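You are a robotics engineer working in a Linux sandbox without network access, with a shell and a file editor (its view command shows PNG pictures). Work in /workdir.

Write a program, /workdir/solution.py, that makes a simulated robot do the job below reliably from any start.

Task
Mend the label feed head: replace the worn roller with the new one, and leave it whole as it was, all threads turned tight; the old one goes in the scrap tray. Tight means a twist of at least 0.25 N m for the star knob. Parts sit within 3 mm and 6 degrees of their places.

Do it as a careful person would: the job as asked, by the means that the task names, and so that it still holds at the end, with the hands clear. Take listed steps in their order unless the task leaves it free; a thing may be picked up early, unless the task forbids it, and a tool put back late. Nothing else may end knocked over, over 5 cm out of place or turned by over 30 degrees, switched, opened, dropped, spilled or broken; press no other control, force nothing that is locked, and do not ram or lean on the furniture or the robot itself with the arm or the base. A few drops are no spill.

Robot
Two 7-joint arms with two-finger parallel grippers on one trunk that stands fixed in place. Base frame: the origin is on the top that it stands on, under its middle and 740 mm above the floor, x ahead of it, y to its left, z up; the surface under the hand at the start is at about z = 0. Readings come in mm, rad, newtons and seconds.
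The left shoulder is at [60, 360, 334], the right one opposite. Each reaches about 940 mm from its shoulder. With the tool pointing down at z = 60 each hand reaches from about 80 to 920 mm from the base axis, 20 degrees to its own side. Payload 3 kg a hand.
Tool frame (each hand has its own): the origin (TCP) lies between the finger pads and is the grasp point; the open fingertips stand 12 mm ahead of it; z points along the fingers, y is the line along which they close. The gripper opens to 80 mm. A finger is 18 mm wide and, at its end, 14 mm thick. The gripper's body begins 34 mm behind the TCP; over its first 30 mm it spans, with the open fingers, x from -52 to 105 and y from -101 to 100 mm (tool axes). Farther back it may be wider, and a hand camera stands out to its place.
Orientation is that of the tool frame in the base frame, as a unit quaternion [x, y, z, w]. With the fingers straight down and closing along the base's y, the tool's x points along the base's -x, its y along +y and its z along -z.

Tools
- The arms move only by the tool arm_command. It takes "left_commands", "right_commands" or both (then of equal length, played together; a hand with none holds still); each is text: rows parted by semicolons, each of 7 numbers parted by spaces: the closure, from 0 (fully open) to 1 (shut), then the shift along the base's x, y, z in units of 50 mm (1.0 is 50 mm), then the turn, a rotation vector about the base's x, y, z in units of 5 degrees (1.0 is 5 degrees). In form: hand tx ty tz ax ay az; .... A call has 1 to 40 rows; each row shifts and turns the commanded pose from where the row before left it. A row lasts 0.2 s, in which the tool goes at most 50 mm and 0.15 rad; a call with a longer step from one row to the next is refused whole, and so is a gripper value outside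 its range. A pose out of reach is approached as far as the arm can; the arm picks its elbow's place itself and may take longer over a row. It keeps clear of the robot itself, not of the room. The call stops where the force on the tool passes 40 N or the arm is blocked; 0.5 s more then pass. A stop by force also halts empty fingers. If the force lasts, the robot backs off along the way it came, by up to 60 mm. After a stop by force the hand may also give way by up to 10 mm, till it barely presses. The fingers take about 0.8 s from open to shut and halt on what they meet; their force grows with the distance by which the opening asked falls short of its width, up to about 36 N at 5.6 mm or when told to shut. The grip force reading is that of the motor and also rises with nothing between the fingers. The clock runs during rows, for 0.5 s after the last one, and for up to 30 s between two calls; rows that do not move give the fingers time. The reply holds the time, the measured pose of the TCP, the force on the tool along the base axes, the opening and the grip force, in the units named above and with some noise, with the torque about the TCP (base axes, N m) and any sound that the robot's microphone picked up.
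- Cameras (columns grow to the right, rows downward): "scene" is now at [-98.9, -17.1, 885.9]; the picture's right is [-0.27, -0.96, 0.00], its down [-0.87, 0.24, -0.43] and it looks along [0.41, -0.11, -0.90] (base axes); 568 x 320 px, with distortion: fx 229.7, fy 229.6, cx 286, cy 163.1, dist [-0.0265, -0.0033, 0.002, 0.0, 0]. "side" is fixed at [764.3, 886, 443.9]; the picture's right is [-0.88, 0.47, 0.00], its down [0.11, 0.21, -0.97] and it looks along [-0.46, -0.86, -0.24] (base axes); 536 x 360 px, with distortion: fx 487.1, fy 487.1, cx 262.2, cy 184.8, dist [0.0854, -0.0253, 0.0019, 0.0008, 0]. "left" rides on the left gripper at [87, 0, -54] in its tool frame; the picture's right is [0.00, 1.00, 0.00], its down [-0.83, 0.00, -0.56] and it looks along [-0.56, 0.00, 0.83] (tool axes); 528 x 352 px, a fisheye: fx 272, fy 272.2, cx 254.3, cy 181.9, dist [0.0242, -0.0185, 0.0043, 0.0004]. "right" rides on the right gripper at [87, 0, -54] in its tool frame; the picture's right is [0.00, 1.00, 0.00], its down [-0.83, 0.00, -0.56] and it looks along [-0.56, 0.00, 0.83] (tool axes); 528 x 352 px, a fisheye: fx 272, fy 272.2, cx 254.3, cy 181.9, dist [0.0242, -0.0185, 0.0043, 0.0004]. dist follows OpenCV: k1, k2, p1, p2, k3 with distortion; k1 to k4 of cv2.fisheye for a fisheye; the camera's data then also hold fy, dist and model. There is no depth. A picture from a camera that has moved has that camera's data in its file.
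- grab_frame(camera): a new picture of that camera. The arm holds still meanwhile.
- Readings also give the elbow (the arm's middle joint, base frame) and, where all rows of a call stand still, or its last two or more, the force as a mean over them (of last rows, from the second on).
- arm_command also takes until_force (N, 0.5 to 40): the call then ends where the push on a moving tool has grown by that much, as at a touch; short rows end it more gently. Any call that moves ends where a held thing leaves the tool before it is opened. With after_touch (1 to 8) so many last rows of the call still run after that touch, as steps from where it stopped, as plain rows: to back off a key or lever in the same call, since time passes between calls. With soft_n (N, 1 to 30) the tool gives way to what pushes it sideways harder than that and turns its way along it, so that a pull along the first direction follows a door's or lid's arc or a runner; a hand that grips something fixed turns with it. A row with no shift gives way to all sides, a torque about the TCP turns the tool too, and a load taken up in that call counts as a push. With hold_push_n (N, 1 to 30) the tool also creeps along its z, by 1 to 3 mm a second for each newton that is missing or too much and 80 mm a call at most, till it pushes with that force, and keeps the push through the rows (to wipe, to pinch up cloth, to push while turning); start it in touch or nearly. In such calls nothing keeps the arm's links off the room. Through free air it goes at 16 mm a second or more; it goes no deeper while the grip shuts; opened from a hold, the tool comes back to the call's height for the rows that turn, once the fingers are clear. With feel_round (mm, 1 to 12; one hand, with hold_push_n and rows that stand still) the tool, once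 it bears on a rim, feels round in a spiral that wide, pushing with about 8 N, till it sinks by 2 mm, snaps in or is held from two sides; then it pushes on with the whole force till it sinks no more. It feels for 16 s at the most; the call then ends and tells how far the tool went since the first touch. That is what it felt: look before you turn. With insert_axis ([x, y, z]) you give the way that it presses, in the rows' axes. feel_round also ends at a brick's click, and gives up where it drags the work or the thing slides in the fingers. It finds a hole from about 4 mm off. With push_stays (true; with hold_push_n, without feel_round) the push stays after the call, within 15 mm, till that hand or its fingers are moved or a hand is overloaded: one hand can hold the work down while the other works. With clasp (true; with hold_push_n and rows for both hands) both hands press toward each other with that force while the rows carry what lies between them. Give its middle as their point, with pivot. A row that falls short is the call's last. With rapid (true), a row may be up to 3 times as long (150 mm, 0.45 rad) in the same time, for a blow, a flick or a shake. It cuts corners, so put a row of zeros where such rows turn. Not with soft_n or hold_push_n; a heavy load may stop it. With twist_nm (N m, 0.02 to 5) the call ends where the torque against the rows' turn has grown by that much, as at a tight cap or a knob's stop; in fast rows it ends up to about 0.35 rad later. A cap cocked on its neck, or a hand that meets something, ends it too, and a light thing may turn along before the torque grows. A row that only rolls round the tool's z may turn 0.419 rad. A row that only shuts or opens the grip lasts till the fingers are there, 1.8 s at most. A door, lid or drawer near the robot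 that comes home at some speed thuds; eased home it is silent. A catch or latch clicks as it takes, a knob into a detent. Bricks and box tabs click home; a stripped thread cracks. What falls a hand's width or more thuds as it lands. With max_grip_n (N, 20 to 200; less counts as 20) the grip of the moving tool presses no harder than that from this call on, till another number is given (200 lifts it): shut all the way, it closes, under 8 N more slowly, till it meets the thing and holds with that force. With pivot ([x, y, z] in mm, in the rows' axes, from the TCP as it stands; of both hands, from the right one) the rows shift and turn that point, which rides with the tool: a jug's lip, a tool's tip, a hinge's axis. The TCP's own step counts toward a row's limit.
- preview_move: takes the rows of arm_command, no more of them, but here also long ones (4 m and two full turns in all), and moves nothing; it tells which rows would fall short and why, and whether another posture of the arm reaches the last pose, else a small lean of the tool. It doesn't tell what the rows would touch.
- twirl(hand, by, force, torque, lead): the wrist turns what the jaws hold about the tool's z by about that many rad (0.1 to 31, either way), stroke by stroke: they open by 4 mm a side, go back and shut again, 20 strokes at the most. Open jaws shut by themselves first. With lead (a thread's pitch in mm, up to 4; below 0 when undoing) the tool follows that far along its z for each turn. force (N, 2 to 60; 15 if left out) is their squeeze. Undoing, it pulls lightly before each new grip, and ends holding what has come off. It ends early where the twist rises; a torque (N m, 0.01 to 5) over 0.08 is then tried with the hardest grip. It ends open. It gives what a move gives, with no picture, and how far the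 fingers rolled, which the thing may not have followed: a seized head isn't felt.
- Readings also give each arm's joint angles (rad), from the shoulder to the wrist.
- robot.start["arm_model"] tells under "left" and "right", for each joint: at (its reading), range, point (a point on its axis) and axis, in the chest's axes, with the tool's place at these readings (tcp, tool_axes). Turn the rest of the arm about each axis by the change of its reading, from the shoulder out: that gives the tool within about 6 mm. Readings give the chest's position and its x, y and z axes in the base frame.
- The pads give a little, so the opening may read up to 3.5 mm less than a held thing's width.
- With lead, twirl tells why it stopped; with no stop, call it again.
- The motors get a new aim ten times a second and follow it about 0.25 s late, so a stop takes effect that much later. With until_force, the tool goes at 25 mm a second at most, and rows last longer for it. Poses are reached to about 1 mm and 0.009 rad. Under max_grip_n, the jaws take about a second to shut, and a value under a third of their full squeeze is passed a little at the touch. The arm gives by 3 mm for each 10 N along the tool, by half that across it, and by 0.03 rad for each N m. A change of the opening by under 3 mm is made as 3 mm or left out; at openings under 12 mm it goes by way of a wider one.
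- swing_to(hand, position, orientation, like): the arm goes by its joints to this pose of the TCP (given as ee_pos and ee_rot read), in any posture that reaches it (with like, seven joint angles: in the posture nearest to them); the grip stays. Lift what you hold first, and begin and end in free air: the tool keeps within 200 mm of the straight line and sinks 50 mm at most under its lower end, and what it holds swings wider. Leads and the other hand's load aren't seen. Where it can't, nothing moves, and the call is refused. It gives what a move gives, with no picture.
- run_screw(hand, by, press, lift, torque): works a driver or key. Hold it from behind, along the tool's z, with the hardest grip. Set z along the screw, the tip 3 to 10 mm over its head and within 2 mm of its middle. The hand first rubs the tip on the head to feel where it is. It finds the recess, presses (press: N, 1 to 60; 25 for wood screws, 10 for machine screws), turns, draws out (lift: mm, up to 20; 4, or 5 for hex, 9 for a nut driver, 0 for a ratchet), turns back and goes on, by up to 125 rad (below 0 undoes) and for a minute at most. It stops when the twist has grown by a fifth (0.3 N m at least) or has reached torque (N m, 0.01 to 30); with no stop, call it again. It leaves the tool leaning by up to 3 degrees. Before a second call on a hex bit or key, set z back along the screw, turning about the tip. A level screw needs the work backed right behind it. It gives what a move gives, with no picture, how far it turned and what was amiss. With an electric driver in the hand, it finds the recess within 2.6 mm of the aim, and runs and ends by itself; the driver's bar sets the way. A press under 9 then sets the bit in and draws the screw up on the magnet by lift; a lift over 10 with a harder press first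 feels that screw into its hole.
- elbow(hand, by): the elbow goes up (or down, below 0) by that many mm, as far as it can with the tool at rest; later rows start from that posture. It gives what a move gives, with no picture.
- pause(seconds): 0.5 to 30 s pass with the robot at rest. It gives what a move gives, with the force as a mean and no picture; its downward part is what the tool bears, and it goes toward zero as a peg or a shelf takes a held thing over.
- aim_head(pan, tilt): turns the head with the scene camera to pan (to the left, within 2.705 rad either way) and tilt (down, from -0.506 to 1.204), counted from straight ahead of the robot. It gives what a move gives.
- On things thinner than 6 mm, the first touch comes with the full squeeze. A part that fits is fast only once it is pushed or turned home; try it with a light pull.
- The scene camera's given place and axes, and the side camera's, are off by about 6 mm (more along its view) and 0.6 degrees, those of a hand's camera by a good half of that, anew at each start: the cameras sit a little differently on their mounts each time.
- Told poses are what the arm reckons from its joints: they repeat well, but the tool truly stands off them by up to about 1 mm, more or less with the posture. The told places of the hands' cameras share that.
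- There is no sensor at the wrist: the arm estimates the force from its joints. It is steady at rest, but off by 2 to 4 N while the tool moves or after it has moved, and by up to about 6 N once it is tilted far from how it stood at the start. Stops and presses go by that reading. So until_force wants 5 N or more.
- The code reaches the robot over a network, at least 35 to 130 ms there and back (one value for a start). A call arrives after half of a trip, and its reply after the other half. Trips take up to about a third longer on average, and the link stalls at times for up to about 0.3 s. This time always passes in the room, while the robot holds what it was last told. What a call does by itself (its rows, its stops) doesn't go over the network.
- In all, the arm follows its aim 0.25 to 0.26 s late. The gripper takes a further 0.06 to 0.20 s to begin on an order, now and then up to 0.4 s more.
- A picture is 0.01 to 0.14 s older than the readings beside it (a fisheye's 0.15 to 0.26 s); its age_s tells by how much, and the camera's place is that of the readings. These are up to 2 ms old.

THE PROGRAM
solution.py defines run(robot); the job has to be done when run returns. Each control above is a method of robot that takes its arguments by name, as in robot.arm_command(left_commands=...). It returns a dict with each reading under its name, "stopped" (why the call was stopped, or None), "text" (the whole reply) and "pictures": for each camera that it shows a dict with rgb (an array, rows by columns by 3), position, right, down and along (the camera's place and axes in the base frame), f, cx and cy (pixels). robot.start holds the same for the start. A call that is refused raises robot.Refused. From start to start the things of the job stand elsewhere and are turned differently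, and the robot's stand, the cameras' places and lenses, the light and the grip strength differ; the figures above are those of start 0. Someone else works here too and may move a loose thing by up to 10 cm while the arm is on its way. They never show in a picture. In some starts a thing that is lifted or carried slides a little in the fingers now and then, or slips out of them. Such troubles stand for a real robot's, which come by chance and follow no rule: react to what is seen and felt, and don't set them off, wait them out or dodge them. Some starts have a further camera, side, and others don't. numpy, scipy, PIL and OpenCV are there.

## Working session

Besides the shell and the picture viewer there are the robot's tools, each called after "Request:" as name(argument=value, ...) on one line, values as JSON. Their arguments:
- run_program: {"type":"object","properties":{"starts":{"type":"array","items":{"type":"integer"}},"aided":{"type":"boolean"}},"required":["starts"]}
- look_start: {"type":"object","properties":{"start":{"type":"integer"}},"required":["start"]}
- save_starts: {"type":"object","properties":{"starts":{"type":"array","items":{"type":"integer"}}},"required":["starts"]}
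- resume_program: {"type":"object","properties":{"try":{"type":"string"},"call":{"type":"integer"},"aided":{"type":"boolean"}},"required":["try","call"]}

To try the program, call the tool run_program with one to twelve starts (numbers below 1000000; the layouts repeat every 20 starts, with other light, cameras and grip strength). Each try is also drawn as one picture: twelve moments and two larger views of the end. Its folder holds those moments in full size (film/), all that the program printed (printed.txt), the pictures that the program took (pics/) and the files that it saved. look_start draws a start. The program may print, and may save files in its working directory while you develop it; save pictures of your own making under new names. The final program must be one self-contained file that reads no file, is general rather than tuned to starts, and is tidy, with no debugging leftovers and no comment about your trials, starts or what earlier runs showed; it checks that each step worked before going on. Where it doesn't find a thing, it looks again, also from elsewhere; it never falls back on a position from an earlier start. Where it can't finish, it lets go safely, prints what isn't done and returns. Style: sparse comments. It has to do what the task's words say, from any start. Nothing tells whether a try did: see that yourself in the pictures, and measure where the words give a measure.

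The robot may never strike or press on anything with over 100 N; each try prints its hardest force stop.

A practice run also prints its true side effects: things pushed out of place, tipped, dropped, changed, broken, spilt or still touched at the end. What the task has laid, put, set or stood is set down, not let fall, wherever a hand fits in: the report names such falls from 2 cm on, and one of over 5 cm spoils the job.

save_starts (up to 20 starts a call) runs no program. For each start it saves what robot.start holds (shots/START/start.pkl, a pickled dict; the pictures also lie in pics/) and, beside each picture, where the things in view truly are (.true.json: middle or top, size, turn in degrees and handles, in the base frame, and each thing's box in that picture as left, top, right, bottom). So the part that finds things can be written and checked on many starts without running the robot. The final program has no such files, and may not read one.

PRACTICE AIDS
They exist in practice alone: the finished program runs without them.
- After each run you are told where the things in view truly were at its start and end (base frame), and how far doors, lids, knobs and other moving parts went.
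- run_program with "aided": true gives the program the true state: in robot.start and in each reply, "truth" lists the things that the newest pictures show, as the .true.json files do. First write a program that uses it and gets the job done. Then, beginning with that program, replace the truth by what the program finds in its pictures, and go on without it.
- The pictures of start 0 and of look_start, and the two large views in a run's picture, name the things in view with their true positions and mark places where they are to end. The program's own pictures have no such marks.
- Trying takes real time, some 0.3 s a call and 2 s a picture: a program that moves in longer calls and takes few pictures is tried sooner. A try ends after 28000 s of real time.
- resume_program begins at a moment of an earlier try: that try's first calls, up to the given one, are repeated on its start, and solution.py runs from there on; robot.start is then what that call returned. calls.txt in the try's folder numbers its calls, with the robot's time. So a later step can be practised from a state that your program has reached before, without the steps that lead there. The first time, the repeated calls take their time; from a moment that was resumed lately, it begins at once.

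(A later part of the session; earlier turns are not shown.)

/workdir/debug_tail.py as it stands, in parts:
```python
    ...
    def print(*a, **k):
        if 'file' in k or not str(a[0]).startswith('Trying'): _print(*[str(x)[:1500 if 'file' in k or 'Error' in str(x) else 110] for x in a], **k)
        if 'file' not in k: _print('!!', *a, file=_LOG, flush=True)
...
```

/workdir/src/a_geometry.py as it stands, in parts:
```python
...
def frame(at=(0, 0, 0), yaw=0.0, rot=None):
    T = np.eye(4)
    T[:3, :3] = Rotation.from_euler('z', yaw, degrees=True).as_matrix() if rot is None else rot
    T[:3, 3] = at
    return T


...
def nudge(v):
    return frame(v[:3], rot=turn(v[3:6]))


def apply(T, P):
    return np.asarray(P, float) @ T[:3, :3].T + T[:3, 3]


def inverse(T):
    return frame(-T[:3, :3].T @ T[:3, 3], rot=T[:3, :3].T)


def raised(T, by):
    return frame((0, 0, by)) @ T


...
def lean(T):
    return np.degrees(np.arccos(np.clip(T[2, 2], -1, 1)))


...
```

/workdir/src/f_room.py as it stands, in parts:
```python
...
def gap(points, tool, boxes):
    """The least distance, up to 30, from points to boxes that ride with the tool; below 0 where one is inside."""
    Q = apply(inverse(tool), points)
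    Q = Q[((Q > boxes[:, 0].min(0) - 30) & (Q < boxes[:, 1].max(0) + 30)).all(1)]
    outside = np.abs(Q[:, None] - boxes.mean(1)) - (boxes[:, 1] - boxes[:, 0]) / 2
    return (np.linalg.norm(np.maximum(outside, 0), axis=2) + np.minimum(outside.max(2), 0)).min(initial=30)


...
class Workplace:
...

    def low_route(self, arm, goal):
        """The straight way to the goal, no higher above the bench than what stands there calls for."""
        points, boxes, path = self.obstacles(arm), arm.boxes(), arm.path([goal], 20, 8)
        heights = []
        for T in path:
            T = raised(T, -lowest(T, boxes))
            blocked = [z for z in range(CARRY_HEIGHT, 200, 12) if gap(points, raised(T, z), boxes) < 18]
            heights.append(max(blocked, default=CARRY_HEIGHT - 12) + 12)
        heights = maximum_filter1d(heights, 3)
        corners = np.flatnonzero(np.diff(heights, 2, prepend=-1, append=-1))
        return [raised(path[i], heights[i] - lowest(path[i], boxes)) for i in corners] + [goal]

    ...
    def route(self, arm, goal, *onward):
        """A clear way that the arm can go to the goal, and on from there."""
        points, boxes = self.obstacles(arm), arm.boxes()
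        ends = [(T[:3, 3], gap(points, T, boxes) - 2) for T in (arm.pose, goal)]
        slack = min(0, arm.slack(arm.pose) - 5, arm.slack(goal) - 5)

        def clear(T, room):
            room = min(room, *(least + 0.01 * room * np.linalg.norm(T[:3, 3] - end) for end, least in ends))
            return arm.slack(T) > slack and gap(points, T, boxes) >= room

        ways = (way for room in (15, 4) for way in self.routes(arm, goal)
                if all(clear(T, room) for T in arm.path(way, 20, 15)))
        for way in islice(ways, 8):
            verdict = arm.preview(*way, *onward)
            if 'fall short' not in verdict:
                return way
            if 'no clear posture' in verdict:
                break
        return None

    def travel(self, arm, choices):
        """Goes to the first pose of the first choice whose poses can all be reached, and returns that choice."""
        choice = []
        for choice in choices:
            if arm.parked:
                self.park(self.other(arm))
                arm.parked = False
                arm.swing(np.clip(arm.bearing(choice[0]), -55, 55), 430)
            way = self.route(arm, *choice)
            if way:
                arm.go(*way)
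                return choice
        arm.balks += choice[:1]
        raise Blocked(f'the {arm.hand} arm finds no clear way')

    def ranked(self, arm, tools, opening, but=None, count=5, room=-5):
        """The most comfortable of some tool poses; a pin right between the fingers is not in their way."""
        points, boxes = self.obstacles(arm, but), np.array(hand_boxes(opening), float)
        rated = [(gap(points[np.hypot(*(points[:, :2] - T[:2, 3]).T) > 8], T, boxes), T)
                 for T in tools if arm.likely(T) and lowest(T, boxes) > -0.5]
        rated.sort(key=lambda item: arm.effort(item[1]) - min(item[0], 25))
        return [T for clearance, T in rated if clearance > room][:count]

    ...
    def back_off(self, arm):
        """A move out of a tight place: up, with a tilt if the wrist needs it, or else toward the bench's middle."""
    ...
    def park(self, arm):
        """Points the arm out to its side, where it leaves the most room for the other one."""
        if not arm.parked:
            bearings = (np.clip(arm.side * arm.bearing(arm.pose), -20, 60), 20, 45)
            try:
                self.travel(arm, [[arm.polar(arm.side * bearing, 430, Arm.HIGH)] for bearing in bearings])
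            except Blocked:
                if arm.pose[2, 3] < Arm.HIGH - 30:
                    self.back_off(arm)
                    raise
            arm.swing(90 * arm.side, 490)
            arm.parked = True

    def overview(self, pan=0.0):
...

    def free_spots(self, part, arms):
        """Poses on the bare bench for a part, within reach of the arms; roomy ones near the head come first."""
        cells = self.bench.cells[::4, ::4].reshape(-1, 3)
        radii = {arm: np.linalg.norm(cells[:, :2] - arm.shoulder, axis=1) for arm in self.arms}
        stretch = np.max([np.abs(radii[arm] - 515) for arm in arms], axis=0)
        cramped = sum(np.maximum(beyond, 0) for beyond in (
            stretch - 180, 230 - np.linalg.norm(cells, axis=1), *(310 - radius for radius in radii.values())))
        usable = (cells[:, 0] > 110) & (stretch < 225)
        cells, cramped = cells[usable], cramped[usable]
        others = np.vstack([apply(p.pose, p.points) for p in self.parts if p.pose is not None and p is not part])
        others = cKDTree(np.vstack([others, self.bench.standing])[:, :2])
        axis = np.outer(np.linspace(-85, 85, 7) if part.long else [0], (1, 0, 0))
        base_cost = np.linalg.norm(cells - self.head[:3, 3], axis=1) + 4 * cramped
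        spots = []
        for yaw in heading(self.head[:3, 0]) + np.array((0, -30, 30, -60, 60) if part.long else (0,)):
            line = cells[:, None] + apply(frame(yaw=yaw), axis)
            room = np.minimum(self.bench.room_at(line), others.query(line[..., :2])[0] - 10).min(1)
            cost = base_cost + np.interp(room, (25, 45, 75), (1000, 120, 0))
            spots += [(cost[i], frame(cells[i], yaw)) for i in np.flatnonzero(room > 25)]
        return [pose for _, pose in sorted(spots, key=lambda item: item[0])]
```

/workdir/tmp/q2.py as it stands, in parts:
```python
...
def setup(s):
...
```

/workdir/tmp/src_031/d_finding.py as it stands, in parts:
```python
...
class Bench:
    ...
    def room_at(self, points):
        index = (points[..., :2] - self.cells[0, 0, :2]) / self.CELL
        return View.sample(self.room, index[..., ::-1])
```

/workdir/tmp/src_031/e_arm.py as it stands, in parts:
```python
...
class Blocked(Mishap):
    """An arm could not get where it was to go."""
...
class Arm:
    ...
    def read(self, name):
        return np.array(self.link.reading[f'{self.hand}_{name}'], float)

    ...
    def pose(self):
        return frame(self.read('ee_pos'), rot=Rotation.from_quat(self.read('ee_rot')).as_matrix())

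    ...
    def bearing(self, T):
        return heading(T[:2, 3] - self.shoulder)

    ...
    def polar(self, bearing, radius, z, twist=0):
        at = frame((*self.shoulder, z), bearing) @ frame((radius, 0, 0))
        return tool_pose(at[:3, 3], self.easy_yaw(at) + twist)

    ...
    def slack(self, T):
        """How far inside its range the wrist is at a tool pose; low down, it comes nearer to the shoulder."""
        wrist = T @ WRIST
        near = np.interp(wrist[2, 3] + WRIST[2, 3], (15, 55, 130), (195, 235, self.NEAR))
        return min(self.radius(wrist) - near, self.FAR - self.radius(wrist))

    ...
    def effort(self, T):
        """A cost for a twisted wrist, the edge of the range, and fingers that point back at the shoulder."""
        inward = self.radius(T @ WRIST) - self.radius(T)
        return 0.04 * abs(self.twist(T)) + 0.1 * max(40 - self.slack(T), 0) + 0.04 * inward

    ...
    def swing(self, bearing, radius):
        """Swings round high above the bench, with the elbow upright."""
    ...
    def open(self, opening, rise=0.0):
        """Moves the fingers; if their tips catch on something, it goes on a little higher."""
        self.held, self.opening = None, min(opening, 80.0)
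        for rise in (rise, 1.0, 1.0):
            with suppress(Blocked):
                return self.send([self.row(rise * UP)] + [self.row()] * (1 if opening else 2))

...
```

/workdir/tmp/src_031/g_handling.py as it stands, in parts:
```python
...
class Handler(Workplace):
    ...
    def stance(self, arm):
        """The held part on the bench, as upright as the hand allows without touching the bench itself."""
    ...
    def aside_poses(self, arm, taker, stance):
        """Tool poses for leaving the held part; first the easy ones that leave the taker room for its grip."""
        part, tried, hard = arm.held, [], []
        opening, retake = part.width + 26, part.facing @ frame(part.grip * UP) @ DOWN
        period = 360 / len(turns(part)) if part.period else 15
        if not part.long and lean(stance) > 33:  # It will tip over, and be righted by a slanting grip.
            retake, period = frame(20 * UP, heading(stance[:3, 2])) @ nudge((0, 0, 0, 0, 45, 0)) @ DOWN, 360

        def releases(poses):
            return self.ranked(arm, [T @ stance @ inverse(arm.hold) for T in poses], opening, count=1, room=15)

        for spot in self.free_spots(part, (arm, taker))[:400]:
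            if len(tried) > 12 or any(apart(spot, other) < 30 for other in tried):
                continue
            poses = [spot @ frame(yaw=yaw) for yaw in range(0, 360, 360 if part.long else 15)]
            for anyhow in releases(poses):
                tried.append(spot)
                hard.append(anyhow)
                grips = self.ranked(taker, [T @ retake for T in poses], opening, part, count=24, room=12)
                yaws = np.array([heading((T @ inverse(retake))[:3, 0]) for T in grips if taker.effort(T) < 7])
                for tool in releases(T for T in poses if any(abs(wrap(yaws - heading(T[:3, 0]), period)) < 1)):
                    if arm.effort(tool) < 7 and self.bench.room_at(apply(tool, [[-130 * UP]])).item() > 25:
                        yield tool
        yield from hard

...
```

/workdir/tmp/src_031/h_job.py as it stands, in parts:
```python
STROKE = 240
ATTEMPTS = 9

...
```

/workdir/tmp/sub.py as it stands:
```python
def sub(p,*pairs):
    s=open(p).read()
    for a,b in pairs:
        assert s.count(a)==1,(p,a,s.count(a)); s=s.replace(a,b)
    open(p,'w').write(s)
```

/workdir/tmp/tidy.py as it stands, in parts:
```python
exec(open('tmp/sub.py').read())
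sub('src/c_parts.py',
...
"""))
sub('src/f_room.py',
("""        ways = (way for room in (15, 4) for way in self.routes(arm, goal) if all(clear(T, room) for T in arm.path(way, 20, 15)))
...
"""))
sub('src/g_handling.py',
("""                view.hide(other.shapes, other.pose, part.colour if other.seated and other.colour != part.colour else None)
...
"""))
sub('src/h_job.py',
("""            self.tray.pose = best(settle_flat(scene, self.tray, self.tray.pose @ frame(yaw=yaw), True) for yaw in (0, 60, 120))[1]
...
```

```bash
cd /workdir && cat > tmp/e.py <<'EOF'
exec(open('tmp/sub.py').read())
sub('src/f_room.py',
('''    def low_route(self, arm, goal):''','''    def clearance(self, points, tool, boxes):
        """The hand's gap to the points, or the wrist's to the feed head; a slanting wrist hangs far down."""
        if self.head is None:
            return gap(points, tool, boxes)
        wrist = np.abs(apply(inverse(self.head) @ tool, -207 * UP)) - (100, 65, 130)
        return min(gap(points, tool, boxes), np.linalg.norm(np.maximum(wrist, 0)) - 45 - 1.6 * lean(tool @ DOWN))

    def low_route(self, arm, goal):'''),
("if gap(points, raised(T, z), boxes) < 18]","if self.clearance(points, raised(T, z), boxes) < 18]"),
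("ends = [(T[:3, 3], gap(points, T, boxes) - 2)","ends = [(T[:3, 3], self.clearance(points, T, boxes) - 2)"),
("return arm.slack(T) > slack and gap(points, T, boxes) >= room","return arm.slack(T) > slack and self.clearance(points, T, boxes) >= room"),
("rated = [(gap(points[np.hypot","rated = [(self.clearance(points[np.hypot"),
("""            if way:
                arm.go(*way)
                return choice
""","""            if way:
                try:
                    arm.go(*way)
                except Blocked:
                    arm.balks.append(choice[0])
                    raise
                return choice
"""),
("""        if not arm.parked:
            bearings = (np.clip(arm.side * arm.bearing(arm.pose), -20, 60), 20, 45)
            try:
                self.travel(arm, [[arm.polar(arm.side * bearing, 430, Arm.HIGH)] for bearing in bearings])
            except Blocked:
                if arm.pose[2, 3] < Arm.HIGH - 30:
                    self.back_off(arm)
                    raise
            arm.swing(90 * arm.side, 490)
            arm.parked = True
""","""        if arm.parked:
            return
        for _ in range(4):
            bearings = (np.clip(arm.side * arm.bearing(arm.pose), -20, 60), 20, 45)
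            with suppress(Blocked):
                self.travel(arm, [[arm.polar(arm.side * bearing, 430, Arm.HIGH)] for bearing in bearings])
            if arm.pose[2, 3] > Arm.HIGH - 30:
                arm.swing(90 * arm.side, 490)
                arm.parked = True
                return
            self.back_off(arm)
        raise Blocked(f'the {arm.hand} arm can not get clear of the bench')
"""),
('''    def free_spots(self, part, arms):
        """Poses on the bare bench for a part, within reach of the arms; roomy ones near the head come first."""
''','''    def free_spots(self, part, arms, wanted):
        """Poses on the bare bench for a part, in reach of the arms; near ones with the wanted room come first."""
'''),
("""        spots = []
        for yaw in heading""","""        base_cost += sum(300 * (np.linalg.norm(cells[:, :2] - place[:2, 3], axis=1) < 70) for place in arms[0].balks)
        spots = []
        for yaw in heading"""),
("""np.interp(room, (25, 45, 75), (1000, 120, 0))""","""np.interp(room / wanted, (0.33, 0.6, 1), (13 * wanted, wanted**2 / 45, 0))"""))
sub('src/g_handling.py',("self.free_spots(part, (arm, taker))[:400]","self.free_spots(part, (arm, taker), 140 if lean(stance) > 6 else 75)[:400]"))
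sub('src/h_job.py',("ATTEMPTS = 9","ATTEMPTS = 12"))
EOF
python tmp/e.py; python build.py final; awk 'length>120' solution.py; cat > tmp/q11.py <<'EOF'
exec(open('tmp/q2.py').read().split("if __name__")[0])
import time
for s in cfg:
    job=setup(s); arm=job.arm; out=[]
    for part in (job.knobs[0],job.bridge,job.collar):
        arm.held=part; arm.hold=inverse(part.facing@frame(part.grip*UP)@DOWN); part.pose=next(job.aside_poses(arm,arm,job.stance(arm)))@arm.hold
    part=job.knobs[1]
    for slant in (45,90,135,-135,180):
        t=time.time(); arm.held=part; arm.hold=inverse(frame(part.core*UP)@nudge((0,0,0,0,slant,0))@frame((part.grip-part.core)*UP)@DOWN)
        st=job.stance(arm); T=next(job.aside_poses(arm,arm,st),None)
        out.append(f'{slant}: none' if T is None else f'{slant}:l{lean(st):.0f} {T[:2,3]} r{job.bench.room_at(T[None,None,:3,3]).item():.0f} e{arm.effort(T):.0f} {time.time()-t:.0f}s')
    print(s,*out,sep=' | ')
EOF
python tmp/q11.py
```

```text
1618 lines
300 | 45:l0 [559. 378.] r181 e0 4s | 90:l33 [600. 420.] r140 e-4 1s | 135:l78 [603. 421.] r137 e-4 5s | -135:l103 [604. 419.] r137 e-4 6s | 180:l123 [602. 421.] r138 e-4 5s
321 | 45:l0 [221.  81.] r68 e6 2s | 90:l33 [380. 340.] r160 e0 1s | 135:l78 [382. 342.] r158 e0 5s | -135:l103 [382. 337.] r163 e-2 0s | 180:l123 [381. 341.] r159 e0 3s
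343 | 45:l0 [398. 279.] r74 e-0 2s | 90:l33 [400. 360.] r148 e-0 0s | 135:l78 [402. 362.] r147 e-0 5s | -135:l103 [403. 357.] r150 e-3 0s | 180:l123 [401. 361.] r148 e-0 5s
364 | 45:l0 [ 479. -418.] r94 e0 4s | 90:l33 [ 460. -460.] r113 e-2 0s | 135:l78 [ 462. -462.] r111 e-2 13s | -135:l103 [ 464. -460.] r109 e-4 4s | 180:l123 [ 461. -461.] r112 e-2 12s
386 | 45:l0 [378. 239.] r85 e0 2s | 90:l33 [400. 300.] r145 e-0 1s | 135:l78 [360. 303.] r153 e5 2s | -135:l103 [403. 297.] r142 e-4 0s | 180:l123 [360. 302.] r152 e5 1s
407 | 45:l0 [ 479. -362.] r57 e6 3s | 90:l33 [ 580. -480.] r65 e-3 4s | 135:l78 [ 561. -542.] r74 e-2 21s | -135:l103 [143. 182.] r86 e1 9s | 180:l123 [ 561. -542.] r74 e-2 20s
429 | 45:l0 [ 518. -399.] r75 e-2 2s | 90:l33 [ 500. -460.] r86 e1 0s | 135:l78 [ 502. -462.] r84 e-2 15s | -135:l103 [ 499. -464.] r86 e6 8s | 180:l123 [ 501. -462.] r85 e1 15s
451 | 45:l0 [538. 121.] r111 e-2 2s | 90:l33 [560. 180.] r152 e-3 0s | 135:l78 [563. 179.] r154 e-3 3s | -135:l103 [538. 217.] r141 e4 1s | 180:l123 [562. 179.] r154 e-3 3s
473 | 45:l0 [ 361. -478.] r37 e4 11s | 90:l33 [ 380. -520.] r29 e2 15s | 135:l78 [ 379. -503.] r37 e3 15s | -135:l103 [236. 340.] r94 e6 12s | 180:l123 [ 379. -502.] r37 e3 18s
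495 | 45:l0 [538. 141.] r83 e-2 4s | 90:l33 [640. 180.] r145 e-3 0s | 135:l78 [643. 180.] r142 e-3 2s | -135:l103 [638. 177.] r147 e4 0s | 180:l123 [642. 180.] r143 e-3 3s
516 | 45:l0 [538. 221.] r76 e-1 1s | 90:l33 [580. 300.] r149 e-3 0s | 135:l78 [399. 383.] r136 e5 1s | -135:l103 [578. 297.] r146 e5 0s | 180:l123 [399. 382.] r137 e5 1s
538 | 45:l0 [ 600. -262.] r122 e6 3s | 90:l33 [ 620. -280.] r110 e-4 0s | 135:l78 [ 623. -280.] r110 e-4 5s | -135:l103 [ 623. -278.] r112 e-4 3s | 180:l123 [ 622. -280.] r110 e-4 5s
```

```bash
cd /workdir && ls && ls runs | tail -5 && wc -l src/*.py solution.py && cat tmp/mix.py
```

```text
build.py
debug_tail.py
lib0.py
lib1.py
mont.py
pics
rect.py
runs
shots
solution.py
src
start0
t1.py
t2.py
tmp
031_start773
031_start789
032_start0
033_start719
fake719
   127 src/a_geometry.py
   157 src/b_vision.py
   100 src/c_parts.py
   180 src/d_finding.py
   246 src/e_arm.py
   191 src/f_room.py
   292 src/g_handling.py
   312 src/h_job.py
  1617 solution.py
  3222 total

# ---- practice harness: in some tries the bridge is first turned face down; in the others two parts are let fall
_take_off0 = Repair.take_off
_done = []
def take_off(self, part):
    _take_off0(self, part)
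    if part is self.bridge and not _done and _flip[0]:
        _done.append(1); part.pose = part.pose @ part.flip
        _log('!! pretending')
        self.persist(lambda: _take_off0(self, part))
        part.lose()
Repair.take_off = take_off
_flip = [False]

# ---- practice harness: lets chosen parts fall on purpose, to exercise the recovery
_rng = None
_plan = {}
_travel0 = Repair.travel
def travel(self, arm, choices):
    global _rng
    if _rng is None:
        seed = int(abs(self.link.robot.start['pictures']['scene']['position'][0]) * 1000 + self.link.robot.start['pictures']['scene']['f'] * 100)
        _rng = np.random.default_rng(seed)
        for name in _rng.choice([p.name for p in self.parts if p.width], 3, replace=False):
            _plan[name] = 1 if 'roller' in name else int(_rng.integers(1, 3))
        _flip[0] = _rng.random() < 0.1
        if _flip[0]: _plan.clear()
        _log('!! plan', _plan)
    part = arm.held
    if part is not None and part.name in _plan:
        _plan[part.name] -= 1
        if _plan[part.name] == 0:
            choices = list(choices)
            way = next((w for w in (self.route(arm, *c) for c in choices) if w), None)
            if way:
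                path = arm.path(way, 20, 8)
                k = int(len(path) * _rng.uniform(0.05, 0.9))
                arm.go(*path[1:k + 1])
                tilt = _rng.choice([0]) * _rng.choice([-1, 1])
                if part is self.bridge: tilt *= 0.3
                T = raised(arm.pose, 25 if tilt else 0) @ nudge((0, 0, 0, 0, tilt, 0))
                if gap(self.obstacles(arm), T, arm.boxes()) > 5 and lowest(T, arm.boxes()) > 10 and 'fall short' not in arm.preview(T):
                    arm.go(T)
                _log('!! dropping', part.name, _fmt(part.pose))
                held, arm.held = arm.held, None
                arm.opening = part.width + 12; arm.send([arm.row()] * 2)
                arm.opening = 0; arm.held = held; arm.send([arm.row()] * 4)
    return _travel0(self, arm, choices)
Repair.travel = travel
```

```bash
cd /workdir && cat src/h_job.py
```

```text
STROKE = 240
ATTEMPTS = 12


class Repair(Handler):
    arm = None

    def survey(self):
        for pan in (0.0, 0.5, -0.5):
            scene = self.overview(pan)
            rough = find_head(scene)
            if rough is not None:
                break
        else:
            raise Mishap('the feed head is not in sight')
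        self.head, self.bench = rough, Bench(scene, rough)
        self.arm = min(self.arms, key=lambda arm: arm.strain(rough))
        self.measure_head()
        correction = self.head[:3, 3] - rough[:3, 3]
        self.scene_error = self.scene_error + correction
        scene.pose = frame(correction) @ scene.pose
        self.bench = Bench(scene, self.head)
        for part in (self.new, self.tray):
            part.pose = next((pose for pose in patches(scene, part) if self.plausible(part, pose)), None)
            part.last_place = self.head[:3, 3]
        if self.tray.pose is not None:
            guesses = [self.tray.pose @ frame(yaw=yaw) for yaw in (0, 60, 120)]
            _, self.tray.pose = best(settle_flat(scene, self.tray, guess, True) for guess in guesses)
        for part in (self.new, self.tray):
            if part.pose is None:
                self.search(part)

    def look_at_head(self, x, yaw):
        self.travel(self.arm, [[tool_pose(apply(self.head, (x, 0, z)), yaw)] for z in (195, 175, 230)])
        return self.arm.view()

    def look_across_head(self):
        easy = self.arm.easy_yaw(self.head)
        return self.look_at_head(0, easy + wrap(heading(self.head[:3, 1]) - easy, 180))

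    def measure_head(self):
        arm = self.arm
        views = [self.look_across_head()]
        head = find_head(views[0])
        if head is None:
            raise Mishap('the hand camera does not show the feed head')
        self.head = head
        views += [self.look_at_head(x, arm.easy_yaw(head) + twist * arm.side)
                  for x, twist in ((-55, -125), (55, -5), (0, 115))]
        stars = [settle_flat(views[0], self.knobs[0], head @ frame((x, 0, KNOB_SEAT)), False)[1] for x in (-POST, POST)]
        stars = [self.knobs[0].shapes[0].placed(frame((x, 0, KNOB_SEAT), heading((inverse(head) @ star)[:3, 0])))
                 for x, star in zip((-POST, POST), stars)]
        fits = []
        for flip in (frame(), frame(yaw=180)):
            shapes = [shape.placed(flip @ frame(BRIDGE_SEAT * UP)) for shape in self.bridge.shapes]
            share, pose, correction = calibrate(views, HEAD_SCREWS + stars + shapes, head)
            fits.append((share, pose @ flip, correction))
        share, head, correction = best(fits)
        if share < 0.5:
            raise Mishap('the feed head could not be measured')
        self.head, arm.mount, arm.calibrated = head, arm.mount @ correction, True
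        self.bridge.facing = frame(yaw=0 if abs(arm.twist(head @ DOWN)) < 90 else 180)
        for part, x, z, top in ((self.knobs[0], -POST, KNOB_SEAT, STUD_TOP), (self.knobs[1], POST, KNOB_SEAT, STUD_TOP),
                                (self.bridge, 0, BRIDGE_SEAT, STUD_TOP), (self.collar, SHAFT, ROLLER_TOP, SHAFT_TOP),
                                (self.worn, SHAFT, ROLLER_SEAT, SHAFT_TOP), (self.new, SHAFT, ROLLER_SEAT, SHAFT_TOP)):
            part.seat, part.pin_top = self.head @ frame((x, 0, z)), top
            if part is not self.new:
                part.pose, part.seated = part.seat, True

    def grip_knob(self, knob, twist):
        """Takes a knob that sits on its stud, with the wrist at about that twist."""
        arm = self.arm
        arm.open(knob.width + 18)
        tool = tool_pose(knob.pose[:3, 3] + knob.grip * UP, arm.easy_yaw(knob.seat) + twist)
        self.travel(arm, [[hover(knob, tool), tool]])
        share, pose = settle_flat(arm.view(), knob, knob.pose, False)
        if share < 0.55 or apart(pose, knob.seat) > 4:
            knob.lose()
            raise Mishap(f'the {knob.name} is not on its stud')
        knob.pose = frame((*knob.seat[:2, 3], max(pose[2, 3], KNOB_SEAT)), heading(pose[:3, 0]))
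        tool = self.knob_grip(knob, twist)
        arm.go(raised(hover(knob, tool), -10))
        self.grasp(arm, knob, tool)

    def knob_grip(self, knob, twist):
        yaw = self.arm.easy_yaw(knob.seat) + twist
        return tool_pose(knob.pose[:3, 3] + knob.grip * UP, yaw + wrap(heading(knob.pose[:3, 0]) - yaw, 60))

    def regrip(self, knob, twist):
        arm = self.arm
        knob.pose = frame((*knob.seat[:2, 3], knob.pose[2, 3]), heading(knob.pose[:3, 0]))
        tool = self.knob_grip(knob, twist)
        arm.open(knob.width + 18)
        arm.spin(arm.twist(tool) - arm.twist(arm.pose))
        arm.align(tool, 0.7)
        arm.shut(knob)

    def unscrew(self, knob):
        arm = self.arm
        self.grip_knob(knob, -STROKE / 2)
        for _ in range(20):
            height = knob.pose[2, 3] + PITCH * STROKE / 360
            arm.spin(STROKE, PITCH * STROKE / 360)
            if height > KNOB_SEAT + 7:
                before = arm.pose
                arm.go(raised(before, 3), step=1.5)
                if arm.pose[2, 3] > before[2, 3] + 2:
                    return
                arm.send([arm.row((0, 0, -3))])
            knob.pose = at_level(knob.pose, min(height, KNOB_SEAT + 8.5))
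            self.regrip(knob, -STROKE / 2)
        raise Unfinished(f'the {knob.name} does not come off')

    def pull_off(self, part):
        arm = self.arm
        if part in self.knobs:
            self.unscrew(part)
        else:
            arm.open(part.width + 14)
            tools = self.grips(arm, part, grip_frames(part), [0])
            _, tool = self.travel(arm, [[hover(part, T, part.pin_top), T] for T in tools])
            arm.align(hover(part, tool, part.pin_top), 0.6)
            self.grasp(arm, part, tool)
        part.seated = False
        if arm.lift(part.pin_top + 14 - part.pose[2, 3], 18):
            raise Mishap(f'the {part.name} sticks')

    def take(self, arm, part):
        """Gets a part into this hand, by way of the other one if need be."""
        other = self.other(arm)
        if arm.held is part:
            return
        if part.pose is None:
            self.search(part)
        beyond = other is self.arm if part.seated else arm.strain(part.pose) > max(other.strain(part.pose), 230)
        if other.held is part or beyond:
            self.take(other, part)
            if other.can_pass(60):
                return self.hand_over(other, arm)
            self.lay_aside(other, arm)
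        if part.seated:
            self.pull_off(part)
        else:
            self.pick(arm, part)
        if arm is self.arm and arm.can_pass(120):
            self.hand_over(arm, other)
            self.take(arm, part)

    def take_well(self, arm, part):
        for _ in range(6):
            self.take(arm, part)
            arm.measure_hold()
            if not arm.awkward():
                return
            self.lay_aside(arm, arm)
        raise Mishap(f'the {part.name} does not lie well in the fingers')

    def take_off(self, part):
        self.take(self.arm, part)
        self.lay_aside(self.arm, self.arm)

    def tray_spots(self, arm):
        spots = [self.tray.pose @ frame((x, y, TRAY_FLOOR)) for x in (0, -20, 20, -40, 40) for y in (0, -24, 24)]
        spots = [spot for spot in spots if Arm.NEAR + 3 < arm.radius(spot) < Arm.FAR]
        return sorted(spots, key=lambda spot: apart(spot, self.tray.pose) + 1.5 * max(arm.strain(spot), 220))

    def scrapped(self):
        return self.worn.pose is not None and self.in_tray(apply(self.worn.pose, self.worn.middle), 10)

    def scrap(self):
        if self.scrapped() and all(any(apart(place, self.worn.pose) < 30 for place in arm.balks) for arm in self.arms):
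            print('The worn roller fell into the tray, and neither hand can set it down anew.')
            return
        if self.tray.pose is None:
            self.empty_hands()
            self.search(self.tray)
        strains = {arm: min(map(arm.strain, self.tray_spots(arm)), default=np.inf) for arm in self.arms}
        arm = self.arm if strains[self.arm] < 225 else min(self.arms, key=strains.get)
        self.take_well(arm, self.worn)
        tools = [spot @ T @ inverse(arm.hold) for spot in self.tray_spots(arm)[:3] for T in turns(self.worn)]
        _, tool = self.travel(arm, [[raised(T, 75), T] for T in self.ranked(arm, tools, 60, self.tray)])
        goal = tool @ arm.hold
        if not self.sight(arm, self.tray) or not self.in_tray(goal[:3, 3], 30):
            raise Mishap('the scrap tray is not where it was')
        self.set_down(arm, self.worn, goal)
        if not self.sight(arm, self.worn):
            self.search(self.worn)
        if not self.scrapped():
            raise Mishap('the worn roller is not in the tray')

    def put_on(self, part):
        """Slides the held part onto its pin, down to its seat or, a knob, to the start of the thread."""
        arm = self.arm
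        self.take_well(arm, part)
        tools = [part.seat @ T @ inverse(arm.hold) for T in turns(part)]
        over = part.pin_top - part.seat[2, 3]
        _, tool = self.travel(arm, [[raised(T, over + 14), T] for T in self.ranked(arm, tools, part.width + 14)])
        goal = tool @ arm.hold
        home = STUD_TOP - 2.5 if part in self.knobs else part.seat[2, 3] + 1.8
        for offset in np.vstack([np.zeros((2, 2)), ring(1.2, n=6), ring(2.3, n=8)]):
            arm.measure_hold()
            tool = frame((*offset, 0)) @ goal @ inverse(arm.hold)
            arm.go(raised(tool, over + 4), step=10)
            arm.align(raised(tool, over + 4))
            arm.lift(part.seat[2, 3] - 2.5 - part.pose[2, 3], 8)
            if home < part.pose[2, 3] < min(part.pin_top, SHAFT_TOP) - 4:
                arm.lift(part.seat[2, 3] - 2.5 - part.pose[2, 3], 14)
            if part.pose[2, 3] < home:
                return
            if arm.lift(part.pin_top + 5 - part.pose[2, 3], 18):
                if part in self.knobs:
                    return  # The thread has caught it.
                raise Mishap(f'the {part.name} sticks')
        raise Mishap(f'the {part.name} does not go on')

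    def put_back(self, part):
        self.put_on(part)
        self.arm.open(part.width + 14)
        part.pose, part.seated = part.seat, True
        self.arm.go(hover(part, self.arm.pose, part.pin_top), step=15)

    def screw_on(self, knob):
        arm = self.arm
        if knob.seated:
            self.grip_knob(knob, STROKE / 2)
        else:
            self.put_on(knob)
            knob.seated = True
            self.regrip(knob, STROKE / 2)
        for _ in range(20):
            height = knob.pose[2, 3] - PITCH * STROKE / 360
            stopped = arm.spin(-STROKE, -PITCH * STROKE / 360, twist_nm=0.35)
            knob.pose = at_level(knob.pose, height)
            if stopped or height < KNOB_SEAT - 1:
                arm.measure_hold()
            if stopped and knob.pose[2, 3] < KNOB_SEAT + 1.2:
                break
            self.regrip(knob, STROKE / 2)
        else:
            raise Mishap(f'the {knob.name} does not run down')
        self.regrip(knob, 0)
        arm.held = None
        text = self.link.call('twirl', hand=arm.hand, by=3, force=30, lead=PITCH, torque=0.6)['text']
        arm.open(knob.width + 18)
        knob.pose = at_level(knob.pose, KNOB_SEAT)
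        arm.go(hover(knob, arm.pose), step=15)
        if 'rose to the torque' not in text:
            raise Mishap(f'the {knob.name} is not tight yet')

    def inspect(self):
        view = self.look_across_head()
        for part in (*self.knobs, self.bridge):
            share, pose = settle_flat(view, part, part.seat, part is self.bridge)
            if share < 0.45 or np.linalg.norm(pose[:3, 3] - part.seat[:3, 3]) > 3:
                raise Unfinished(f'the {part.name} does not look seated')
            view.hide(part.shapes, pose)

    def steps(self):
        def each(verb, action, *parts):
            return [(f'{verb} the {part.name}', partial(action, part)) for part in parts]

        return [('find the feed head', self.survey),
                *each('take off', self.take_off, *self.knobs, self.bridge, self.collar),
                ('put the worn roller in the scrap tray', self.scrap),
                *each('put on', self.put_back, self.new, self.collar, self.bridge),
                *each('tighten', self.screw_on, *self.knobs),
                ('check the head', self.inspect)]

    def empty_hands(self):
        for arm in self.arms:
            if arm.held and arm.held.seated:
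                arm.open(arm.held.width + 18)
            elif arm.held:
                try:
                    self.lay_aside(arm, arm)
                except Blocked:
                    if arm.held:
                        self.let_go(arm)

    def withdraw(self):
        self.empty_hands()
        for arm in self.arms:
            self.park(arm)

    def persist(self, step):
        """Runs a step till it works; after repeated trouble, it begins afresh with the arms withdrawn."""
        afresh = False
        for attempt in range(1, ATTEMPTS + 1):
            try:
                if afresh:
                    self.withdraw()
                return step()
            except (Mishap, self.link.robot.Refused) as mishap:
                print(f'Trying again: {mishap}.')
                afresh = attempt % 3 == 0 or isinstance(mishap, Blocked) and not any(arm.held for arm in self.arms)
        raise Unfinished('it went wrong too often')


def run(robot):
    repair = Repair(robot)
    steps = repair.steps()
    try:
        while steps:
            repair.persist(steps[0][1])
            steps.pop(0)
        print('The feed head is mended.')
    except Unfinished as reason:
        print(f"Stopped, as {reason}. Not done: {'; '.join(name for name, _ in steps)}.")
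    try:
        repair.persist(repair.withdraw)
    except Unfinished:
        print('The arms could not be withdrawn.')
```

```bash
cd /workdir && cat src/g_handling.py
```

```text
def turns(part):
    """The turns about its axis that leave a part the same; the bridge goes on one way round only."""
    return [frame(yaw=yaw) for yaw in range(0, 360, {0: 10, 60: 60, 180: 360}[part.period])]


def grip_frames(part):
    """Frames at a part's core, with y along a line for the fingers to close on and z toward its top."""
    frames = [part.pose @ part.facing @ T for T in turns(part) if not part.long or lean(part.pose) < 45]
    if part.lies(part.pose):
        ends = [part.pose] + ([] if part.period else [part.pose @ part.flip])
        frames = [T @ frame(yaw=heading(T[2]) + yaw) for T in ends for yaw in (0, 180)]
    return [T @ frame(part.core * UP) for T in frames]


def off_centre(T, x, roll):
    return T @ nudge((x, 0, 0, roll, 0, 0))


def grip_kinds(part):
    """Openings, frames and slants: for the usual grip, then for ones that only get a part out of a tight place."""
    yield part.width + 26, grip_frames(part), [0]
    yield part.width + 14, grip_frames(part), range(0, 136, 15)
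    core, slants = part.pose @ frame(part.core * UP), range(0, 46, 15)
    if part.long:
        for places in ((-88, -65), range(-36, 91, 14)):
            ways = product((0, 180), places, (0, 90, -90, 180))
            yield part.width + 10, [off_centre(core @ frame(yaw=yaw), x, roll) for yaw, x, roll in ways], slants
    else:
        yield part.width + 8, [raised(T, 3) for T in grip_frames(part)], range(0, 136, 15)
        widest = 2 * np.linalg.norm(part.points - part.middle, axis=1).max()
        yield widest + 10, [frame(core[:3, 3], yaw) for yaw in range(0, 360, 15)], slants


def hover(part, tool, top=None):
    """The tool above a grip, with the fingertips clear of the part."""
    return at_level(tool, (top or part.heights(part.pose).max()) + 28)


class Handler(Workplace):
    """Finds loose parts, picks them up and sets them down."""

    def look_down(self, arm, place, heights, twists):
        """Views from above a place or, where the arm can't get there, from nearer the middle of the bench."""
        spots = [frame(place + shift * unit((400, 0, place[2]) - place)) for shift in (0, 70, 140)]
        spots = [(arm.bearing(spot), np.clip(arm.radius(spot), Arm.NEAR + 20, Arm.FAR - 45)) for spot in spots]
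        for twist in twists:
            points = self.obstacles(arm)
            looks = [arm.polar(*spot, place[2] + height, twist + more)
                     for spot, more, height in product(spots, (0, -30, 30), heights)]
            with suppress(Blocked):
                self.travel(arm, ([look] for look in looks if gap(points, look, arm.boxes()) > 10))
                yield arm.view()

    def calibrate_on(self, arm, part):
        views = list(self.look_down(arm, apply(part.pose, part.middle), (85, 140), (-80, 80)))
        if len(views) > 1:
            share, pose, correction = calibrate(views, part.shapes, part.pose)
            if share > 0.55:
                part.pose, arm.mount, arm.calibrated = pose, arm.mount @ correction, True

    def without_others(self, view, part):
        for other in self.parts:
            if other is not part and other.pose is not None and not (other is self.tray and part.colour != 'yellow'):
                spare = part.colour if other.seated and other.colour != part.colour else None
                view.hide(other.shapes, other.pose, spare)
        if part is self.worn:
            view.hide(HEAD_BODY, self.head)
            view.hide(TRUNK[:2], frame())
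        return view

    def plausible(self, part, pose):
        others = [p.pose for p in self.parts if p is not part and p.pose is not None and p.colour == part.colour]
        return (all(apart(pose, other) > 20 for other in others)
                and apart(pose, self.head) < (600 if part.heights(pose).min() < 45 else 170)
                and any(215 < arm.radius(pose) < 820 for arm in self.arms) and not self.bench.hides(pose[:3, 3]))

    def in_tray(self, point, margin):
        return self.tray.pose is not None and all(np.abs(apply(inverse(self.tray.pose), point)[:2]) + margin < (75, 60))

    def grounded(self, part, pose, within):
        """The pose on the bench, the tray's floor or the head's plate, if that is what the part lies on."""
        middle = apply(pose, part.middle)
        on_plate = all(np.abs(apply(inverse(self.head), middle)[:2]) < (125, 65))
        floor = PLATE_TOP if on_plate else TRAY_FLOOR if self.in_tray(middle, 0) else 0
        above = part.heights(pose).min() - floor
        return raised(pose, -above) if above < within else pose

    def sight(self, arm, part):
        """Checks a part's pose with the hand camera, and follows it if it was moved; loses it if it isn't seen."""
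        view = arm.view()
        if arm.held:
            view.hide(arm.held.shapes, view.tool @ arm.hold)
        for guess in [part.pose] + (patches(view, part)[:4] if lean(part.pose) < 1 else []):
            flips = (0, 180) if part is self.bridge else (0,)
            share, pose = best(settle_flat(view, part, guess @ frame(yaw=flip), arm.calibrated) for flip in flips)
            if share > (0.6 if part.width and lean(pose) < 1 else 0.45) and self.plausible(part, pose):
                part.pose = pose
                return True
        part.lose()
        return False

    def nearest_arm(self, place):
        strains = {arm: max(arm.strain(frame(place)), 230) + arm.parked - 40 * arm.calibrated for arm in self.arms}
        return min(self.arms, key=strains.get)

    def lookouts(self, place):
        """Views for a search: round the place, with the scene camera, then over the whole bench."""
        yield from self.look_down(self.nearest_arm(place), place * (1, 1, 0), (260, 200), (-90, 90))
        for pan in (0.0, 0.4, -0.4):
            yield self.overview(pan)
        for place in np.array([(380, y, 0) for y in (-350, 0, 350)], float):
            yield from self.look_down(self.nearest_arm(place), place, (330,), (-90, 90))

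    def search(self, part):
        """Finds a part that has fallen or was moved, whichever way up it lies."""
        tried = []
        for view in self.lookouts(part.last_place):
            poses = [pose for pose in patches(self.without_others(view, part), part, (0.25, 3))
                     if self.plausible(part, pose) and all(apart(pose, other) > 30 for other in tried)]
            if poses:
                tried.append(min(poses, key=lambda pose: apart(pose, frame(part.last_place))))
                if self.examine(part, apply(tried[-1], part.middle)):
                    return
        raise Mishap(f'the {part.name} is not in sight')

    def examine(self, part, place):
        """Looks at a place from three sides, and again if the part shows some way off; tells whether it is there."""
        for _ in range(2):
            arm, aim = self.nearest_arm(place), place
            views = self.look_down(arm, aim, (130, 180, 230), (110, 0, -110))
            place, views = triangulate([self.without_others(view, part) for view in views], part, aim)
            if place is None:
                return False
            if np.linalg.norm(place - aim) < 45:
                break
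        pose = locate(views, part, place, arm.calibrated)
        if pose is None or not self.plausible(part, pose):
            return False
        part.seated = part.seat is not None and apart(pose, part.seat) < 3 and lean(pose) < 1
        part.pose = part.seat if part.seated else self.grounded(part, pose, 4.5 if arm.calibrated else 9)
        return True

    def grips(self, arm, part, frames, slants):
        """Tool poses for taking a part, the least slanting first."""
        boxes, floor = np.array(hand_boxes(arm.opening), float), part.heights(part.pose).min()
        for slant in slants:
            tools = []
            for T, way in product(frames, {slant, -slant}):
                tool = T @ nudge((0, 0, 0, 0, way, 0)) @ frame((part.grip - part.core) * UP) @ DOWN
                short = max(floor + 0.9 - lowest(tool, boxes), 0)
                if short < 9 and lean(tool @ DOWN) < 55:
                    tools.append(raised(tool, short))
            yield from self.ranked(arm, tools, arm.opening, part, count=3, room=-5 if part.seated else 1.5)

    def approach(self, arm, part):
        """Brings the open hand above a part and returns the grip: the usual one if there is room, else any."""
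        for opening, frames, slants in grip_kinds(part):
            arm.open(opening)
            try:
                return self.travel(arm, ([hover(part, T), T] for T in self.grips(arm, part, frames, slants)))[1]
            except Blocked:
                continue
        arm.balks.append(part.pose)
        raise Blocked(f'the {arm.hand} hand can not get at the {part.name}')

    def grasp(self, arm, part, tool):
        if arm.go(tool, step=4, until_force=10) and arm.pose[2, 3] > tool[2, 3] + 2.5:
            self.bump(apply(arm.pose, [(0, side * (arm.opening / 2 + 12), 10) for side in (1, -1)]))
            arm.go(raised(arm.pose, 30))
            part.lose()
            raise Mishap(f'the fingers met something on their way to the {part.name}')
        arm.align(tool, 0.6)
        arm.shut(part)

    def pick(self, arm, part):
        for _ in range(5):
            if not arm.calibrated:
                self.calibrate_on(arm, part)
            tool = self.approach(arm, part)
            before = part.pose
            if not self.sight(arm, part):
                raise Mishap(f'the {part.name} is not where it was')
            axis, period = (2, 360) if part.lies(before) else (0, part.period)
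            turned = wrap(heading(part.pose[:3, axis]) - heading(before[:3, axis]), period) if period else 0
            tool = frame(part.pose[:3, 3], turned) @ frame(-before[:3, 3]) @ tool
            as_expected = apart(part.pose, before) < 12 and abs(turned) < 8
            if as_expected and self.ranked(arm, [tool], arm.opening, part, room=0):
                arm.go(raised(hover(part, tool), -8))
                self.grasp(arm, part, tool)
                arm.go(raised(arm.pose, 25), step=12)
                return
        raise Mishap(f'the {part.name} could not be picked up')

    def stance(self, arm):
        """The held part on the bench, as upright as the hand allows without touching the bench itself."""
        part, boxes = arm.held, np.array(hand_boxes(arm.release_opening()), float)
        options = []
        for slant in range(-60, 61):
            T = nudge((0, 0, 0, 0, slant, 0)) @ DOWN @ arm.hold
            T = frame(yaw=-heading(T[:3, 0])) @ T
            if part.long and 45 < lean(T) < 135:
                T = frame(rot=turn((22 * np.sign(T[1, 2]), 0, 0))) @ T  # From its edge, it then sinks down face up.
            T = frame((*-apply(T, part.middle)[:2], -part.heights(T).min())) @ T
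            short = max(2 + min(abs(slant) / 10, 2) - lowest(T @ inverse(arm.hold), boxes), 0)
            if short < 9:
                options.append((-lean(T) - apply(T, part.middle)[2] - 0.2 * abs(slant) - 0.3 * short, raised(T, short)))
        if not options:
            raise Mishap(f'the {part.name} can not be set down as it is held')
        return best(options)[1]

    def set_down(self, arm, part, goal):
        """Lowers the held part to the goal, which it is above, and lets go."""
        arm.measure_hold()
        arm.go(raised(goal @ inverse(arm.hold), 6), step=15)
        arm.lift(-6.5, 6)
        if part.pose[2, 3] > goal[2, 3] + 4.5:
            self.bump([part.pose[:3, 3]])
            arm.go(raised(arm.pose, 25))
            raise Mishap(f'something lies in the way of the {part.name}')
        arm.open(arm.release_opening(), rise=1.5)
        part.pose = goal
        arm.go(hover(part, arm.pose), step=20)

    def let_go(self, arm):
        """Lowers the held part onto whatever is below it, and opens the hand."""
        part = arm.held
        arm.lift(-part.heights(part.pose).min(), 6)
        arm.open(arm.release_opening(), rise=1.5)
        part.lose()
        arm.go(raised(arm.pose, 40), until_force=10)

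    def hand_over(self, giver, taker):
        """Passes the bridge, held near one end, to the other hand, which takes it a quarter turn nearer its top."""
        part = giver.held
        middle = frame(part.middle, 0 if inverse(giver.hold)[0, 3] > 0 else 180)
        held = inverse(giver.hold @ middle)
        roll = 90 * round(heading((-held[2, 2], held[1, 2])) / 90)
        quarter = -90 * np.sign(roll)
        between = giver.hold @ off_centre(middle, 0, roll + quarter / 2)
        meetings = [nudge((x, 0, 270, 0, -10, 0)) @ frame(yaw=90 * giver.side) for x in (420, 460, 380)]
        self.travel(giver, [[meeting @ inverse(between)] for meeting in meetings])
        giver.measure_hold()
        taker.open(part.width + 16)
        if taker.parked:
            taker.parked = False
            taker.swing(0, 430)
        grip = part.pose @ off_centre(middle, max(held[0, 3] - 145, -85), roll + quarter) @ frame(8 * UP) @ DOWN
        self.travel(taker, [[grip @ frame(-50 * UP), grip]])
        taker.go(grip, step=4, until_force=10)
        taker.shut(part)
        giver.open(60)
        giver.go(giver.pose @ frame(-50 * UP))
        self.park(giver)

    def aside_poses(self, arm, taker, stance):
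        """Tool poses for leaving the held part; first the easy ones that leave the taker room for its grip."""
        part, tried, hard = arm.held, [], []
        opening, retake = part.width + 26, part.facing @ frame(part.grip * UP) @ DOWN
        period = 360 / len(turns(part)) if part.period else 15
        if not part.long and lean(stance) > 33:  # It will tip over, and be righted by a slanting grip.
            retake, period = frame(20 * UP, heading(stance[:3, 2])) @ nudge((0, 0, 0, 0, 45, 0)) @ DOWN, 360

        def releases(poses):
            return self.ranked(arm, [T @ stance @ inverse(arm.hold) for T in poses], opening, count=1, room=15)

        for spot in self.free_spots(part, (arm, taker), 140 if lean(stance) > 6 else 75)[:400]:
            if len(tried) > 12 or any(apart(spot, other) < 30 for other in tried):
                continue
            poses = [spot @ frame(yaw=yaw) for yaw in range(0, 360, 360 if part.long else 15)]
            for anyhow in releases(poses):
                tried.append(spot)
                hard.append(anyhow)
                grips = self.ranked(taker, [T @ retake for T in poses], opening, part, count=24, room=12)
                yaws = np.array([heading((T @ inverse(retake))[:3, 0]) for T in grips if taker.effort(T) < 7])
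                for tool in releases(T for T in poses if any(abs(wrap(yaws - heading(T[:3, 0]), period)) < 1)):
                    if arm.effort(tool) < 7 and self.bench.room_at(apply(tool, [[-130 * UP]])).item() > 25:
                        yield tool
        yield from hard

    def lay_aside(self, arm, taker):
        part = arm.held
        arm.measure_hold()
        stance = self.stance(arm)
        _, tool = self.travel(arm, ([raised(T, 30), T] for T in self.aside_poses(arm, taker, stance)))
        self.set_down(arm, part, tool @ arm.hold)
        if lean(stance) > 6:
            part.lose()
        else:
            part.pose = frame((*part.pose[:2, 3], 0), heading(part.pose[:3, 0]))
            self.sight(arm, part)
        if part.pose is None:
            self.search(part)
```

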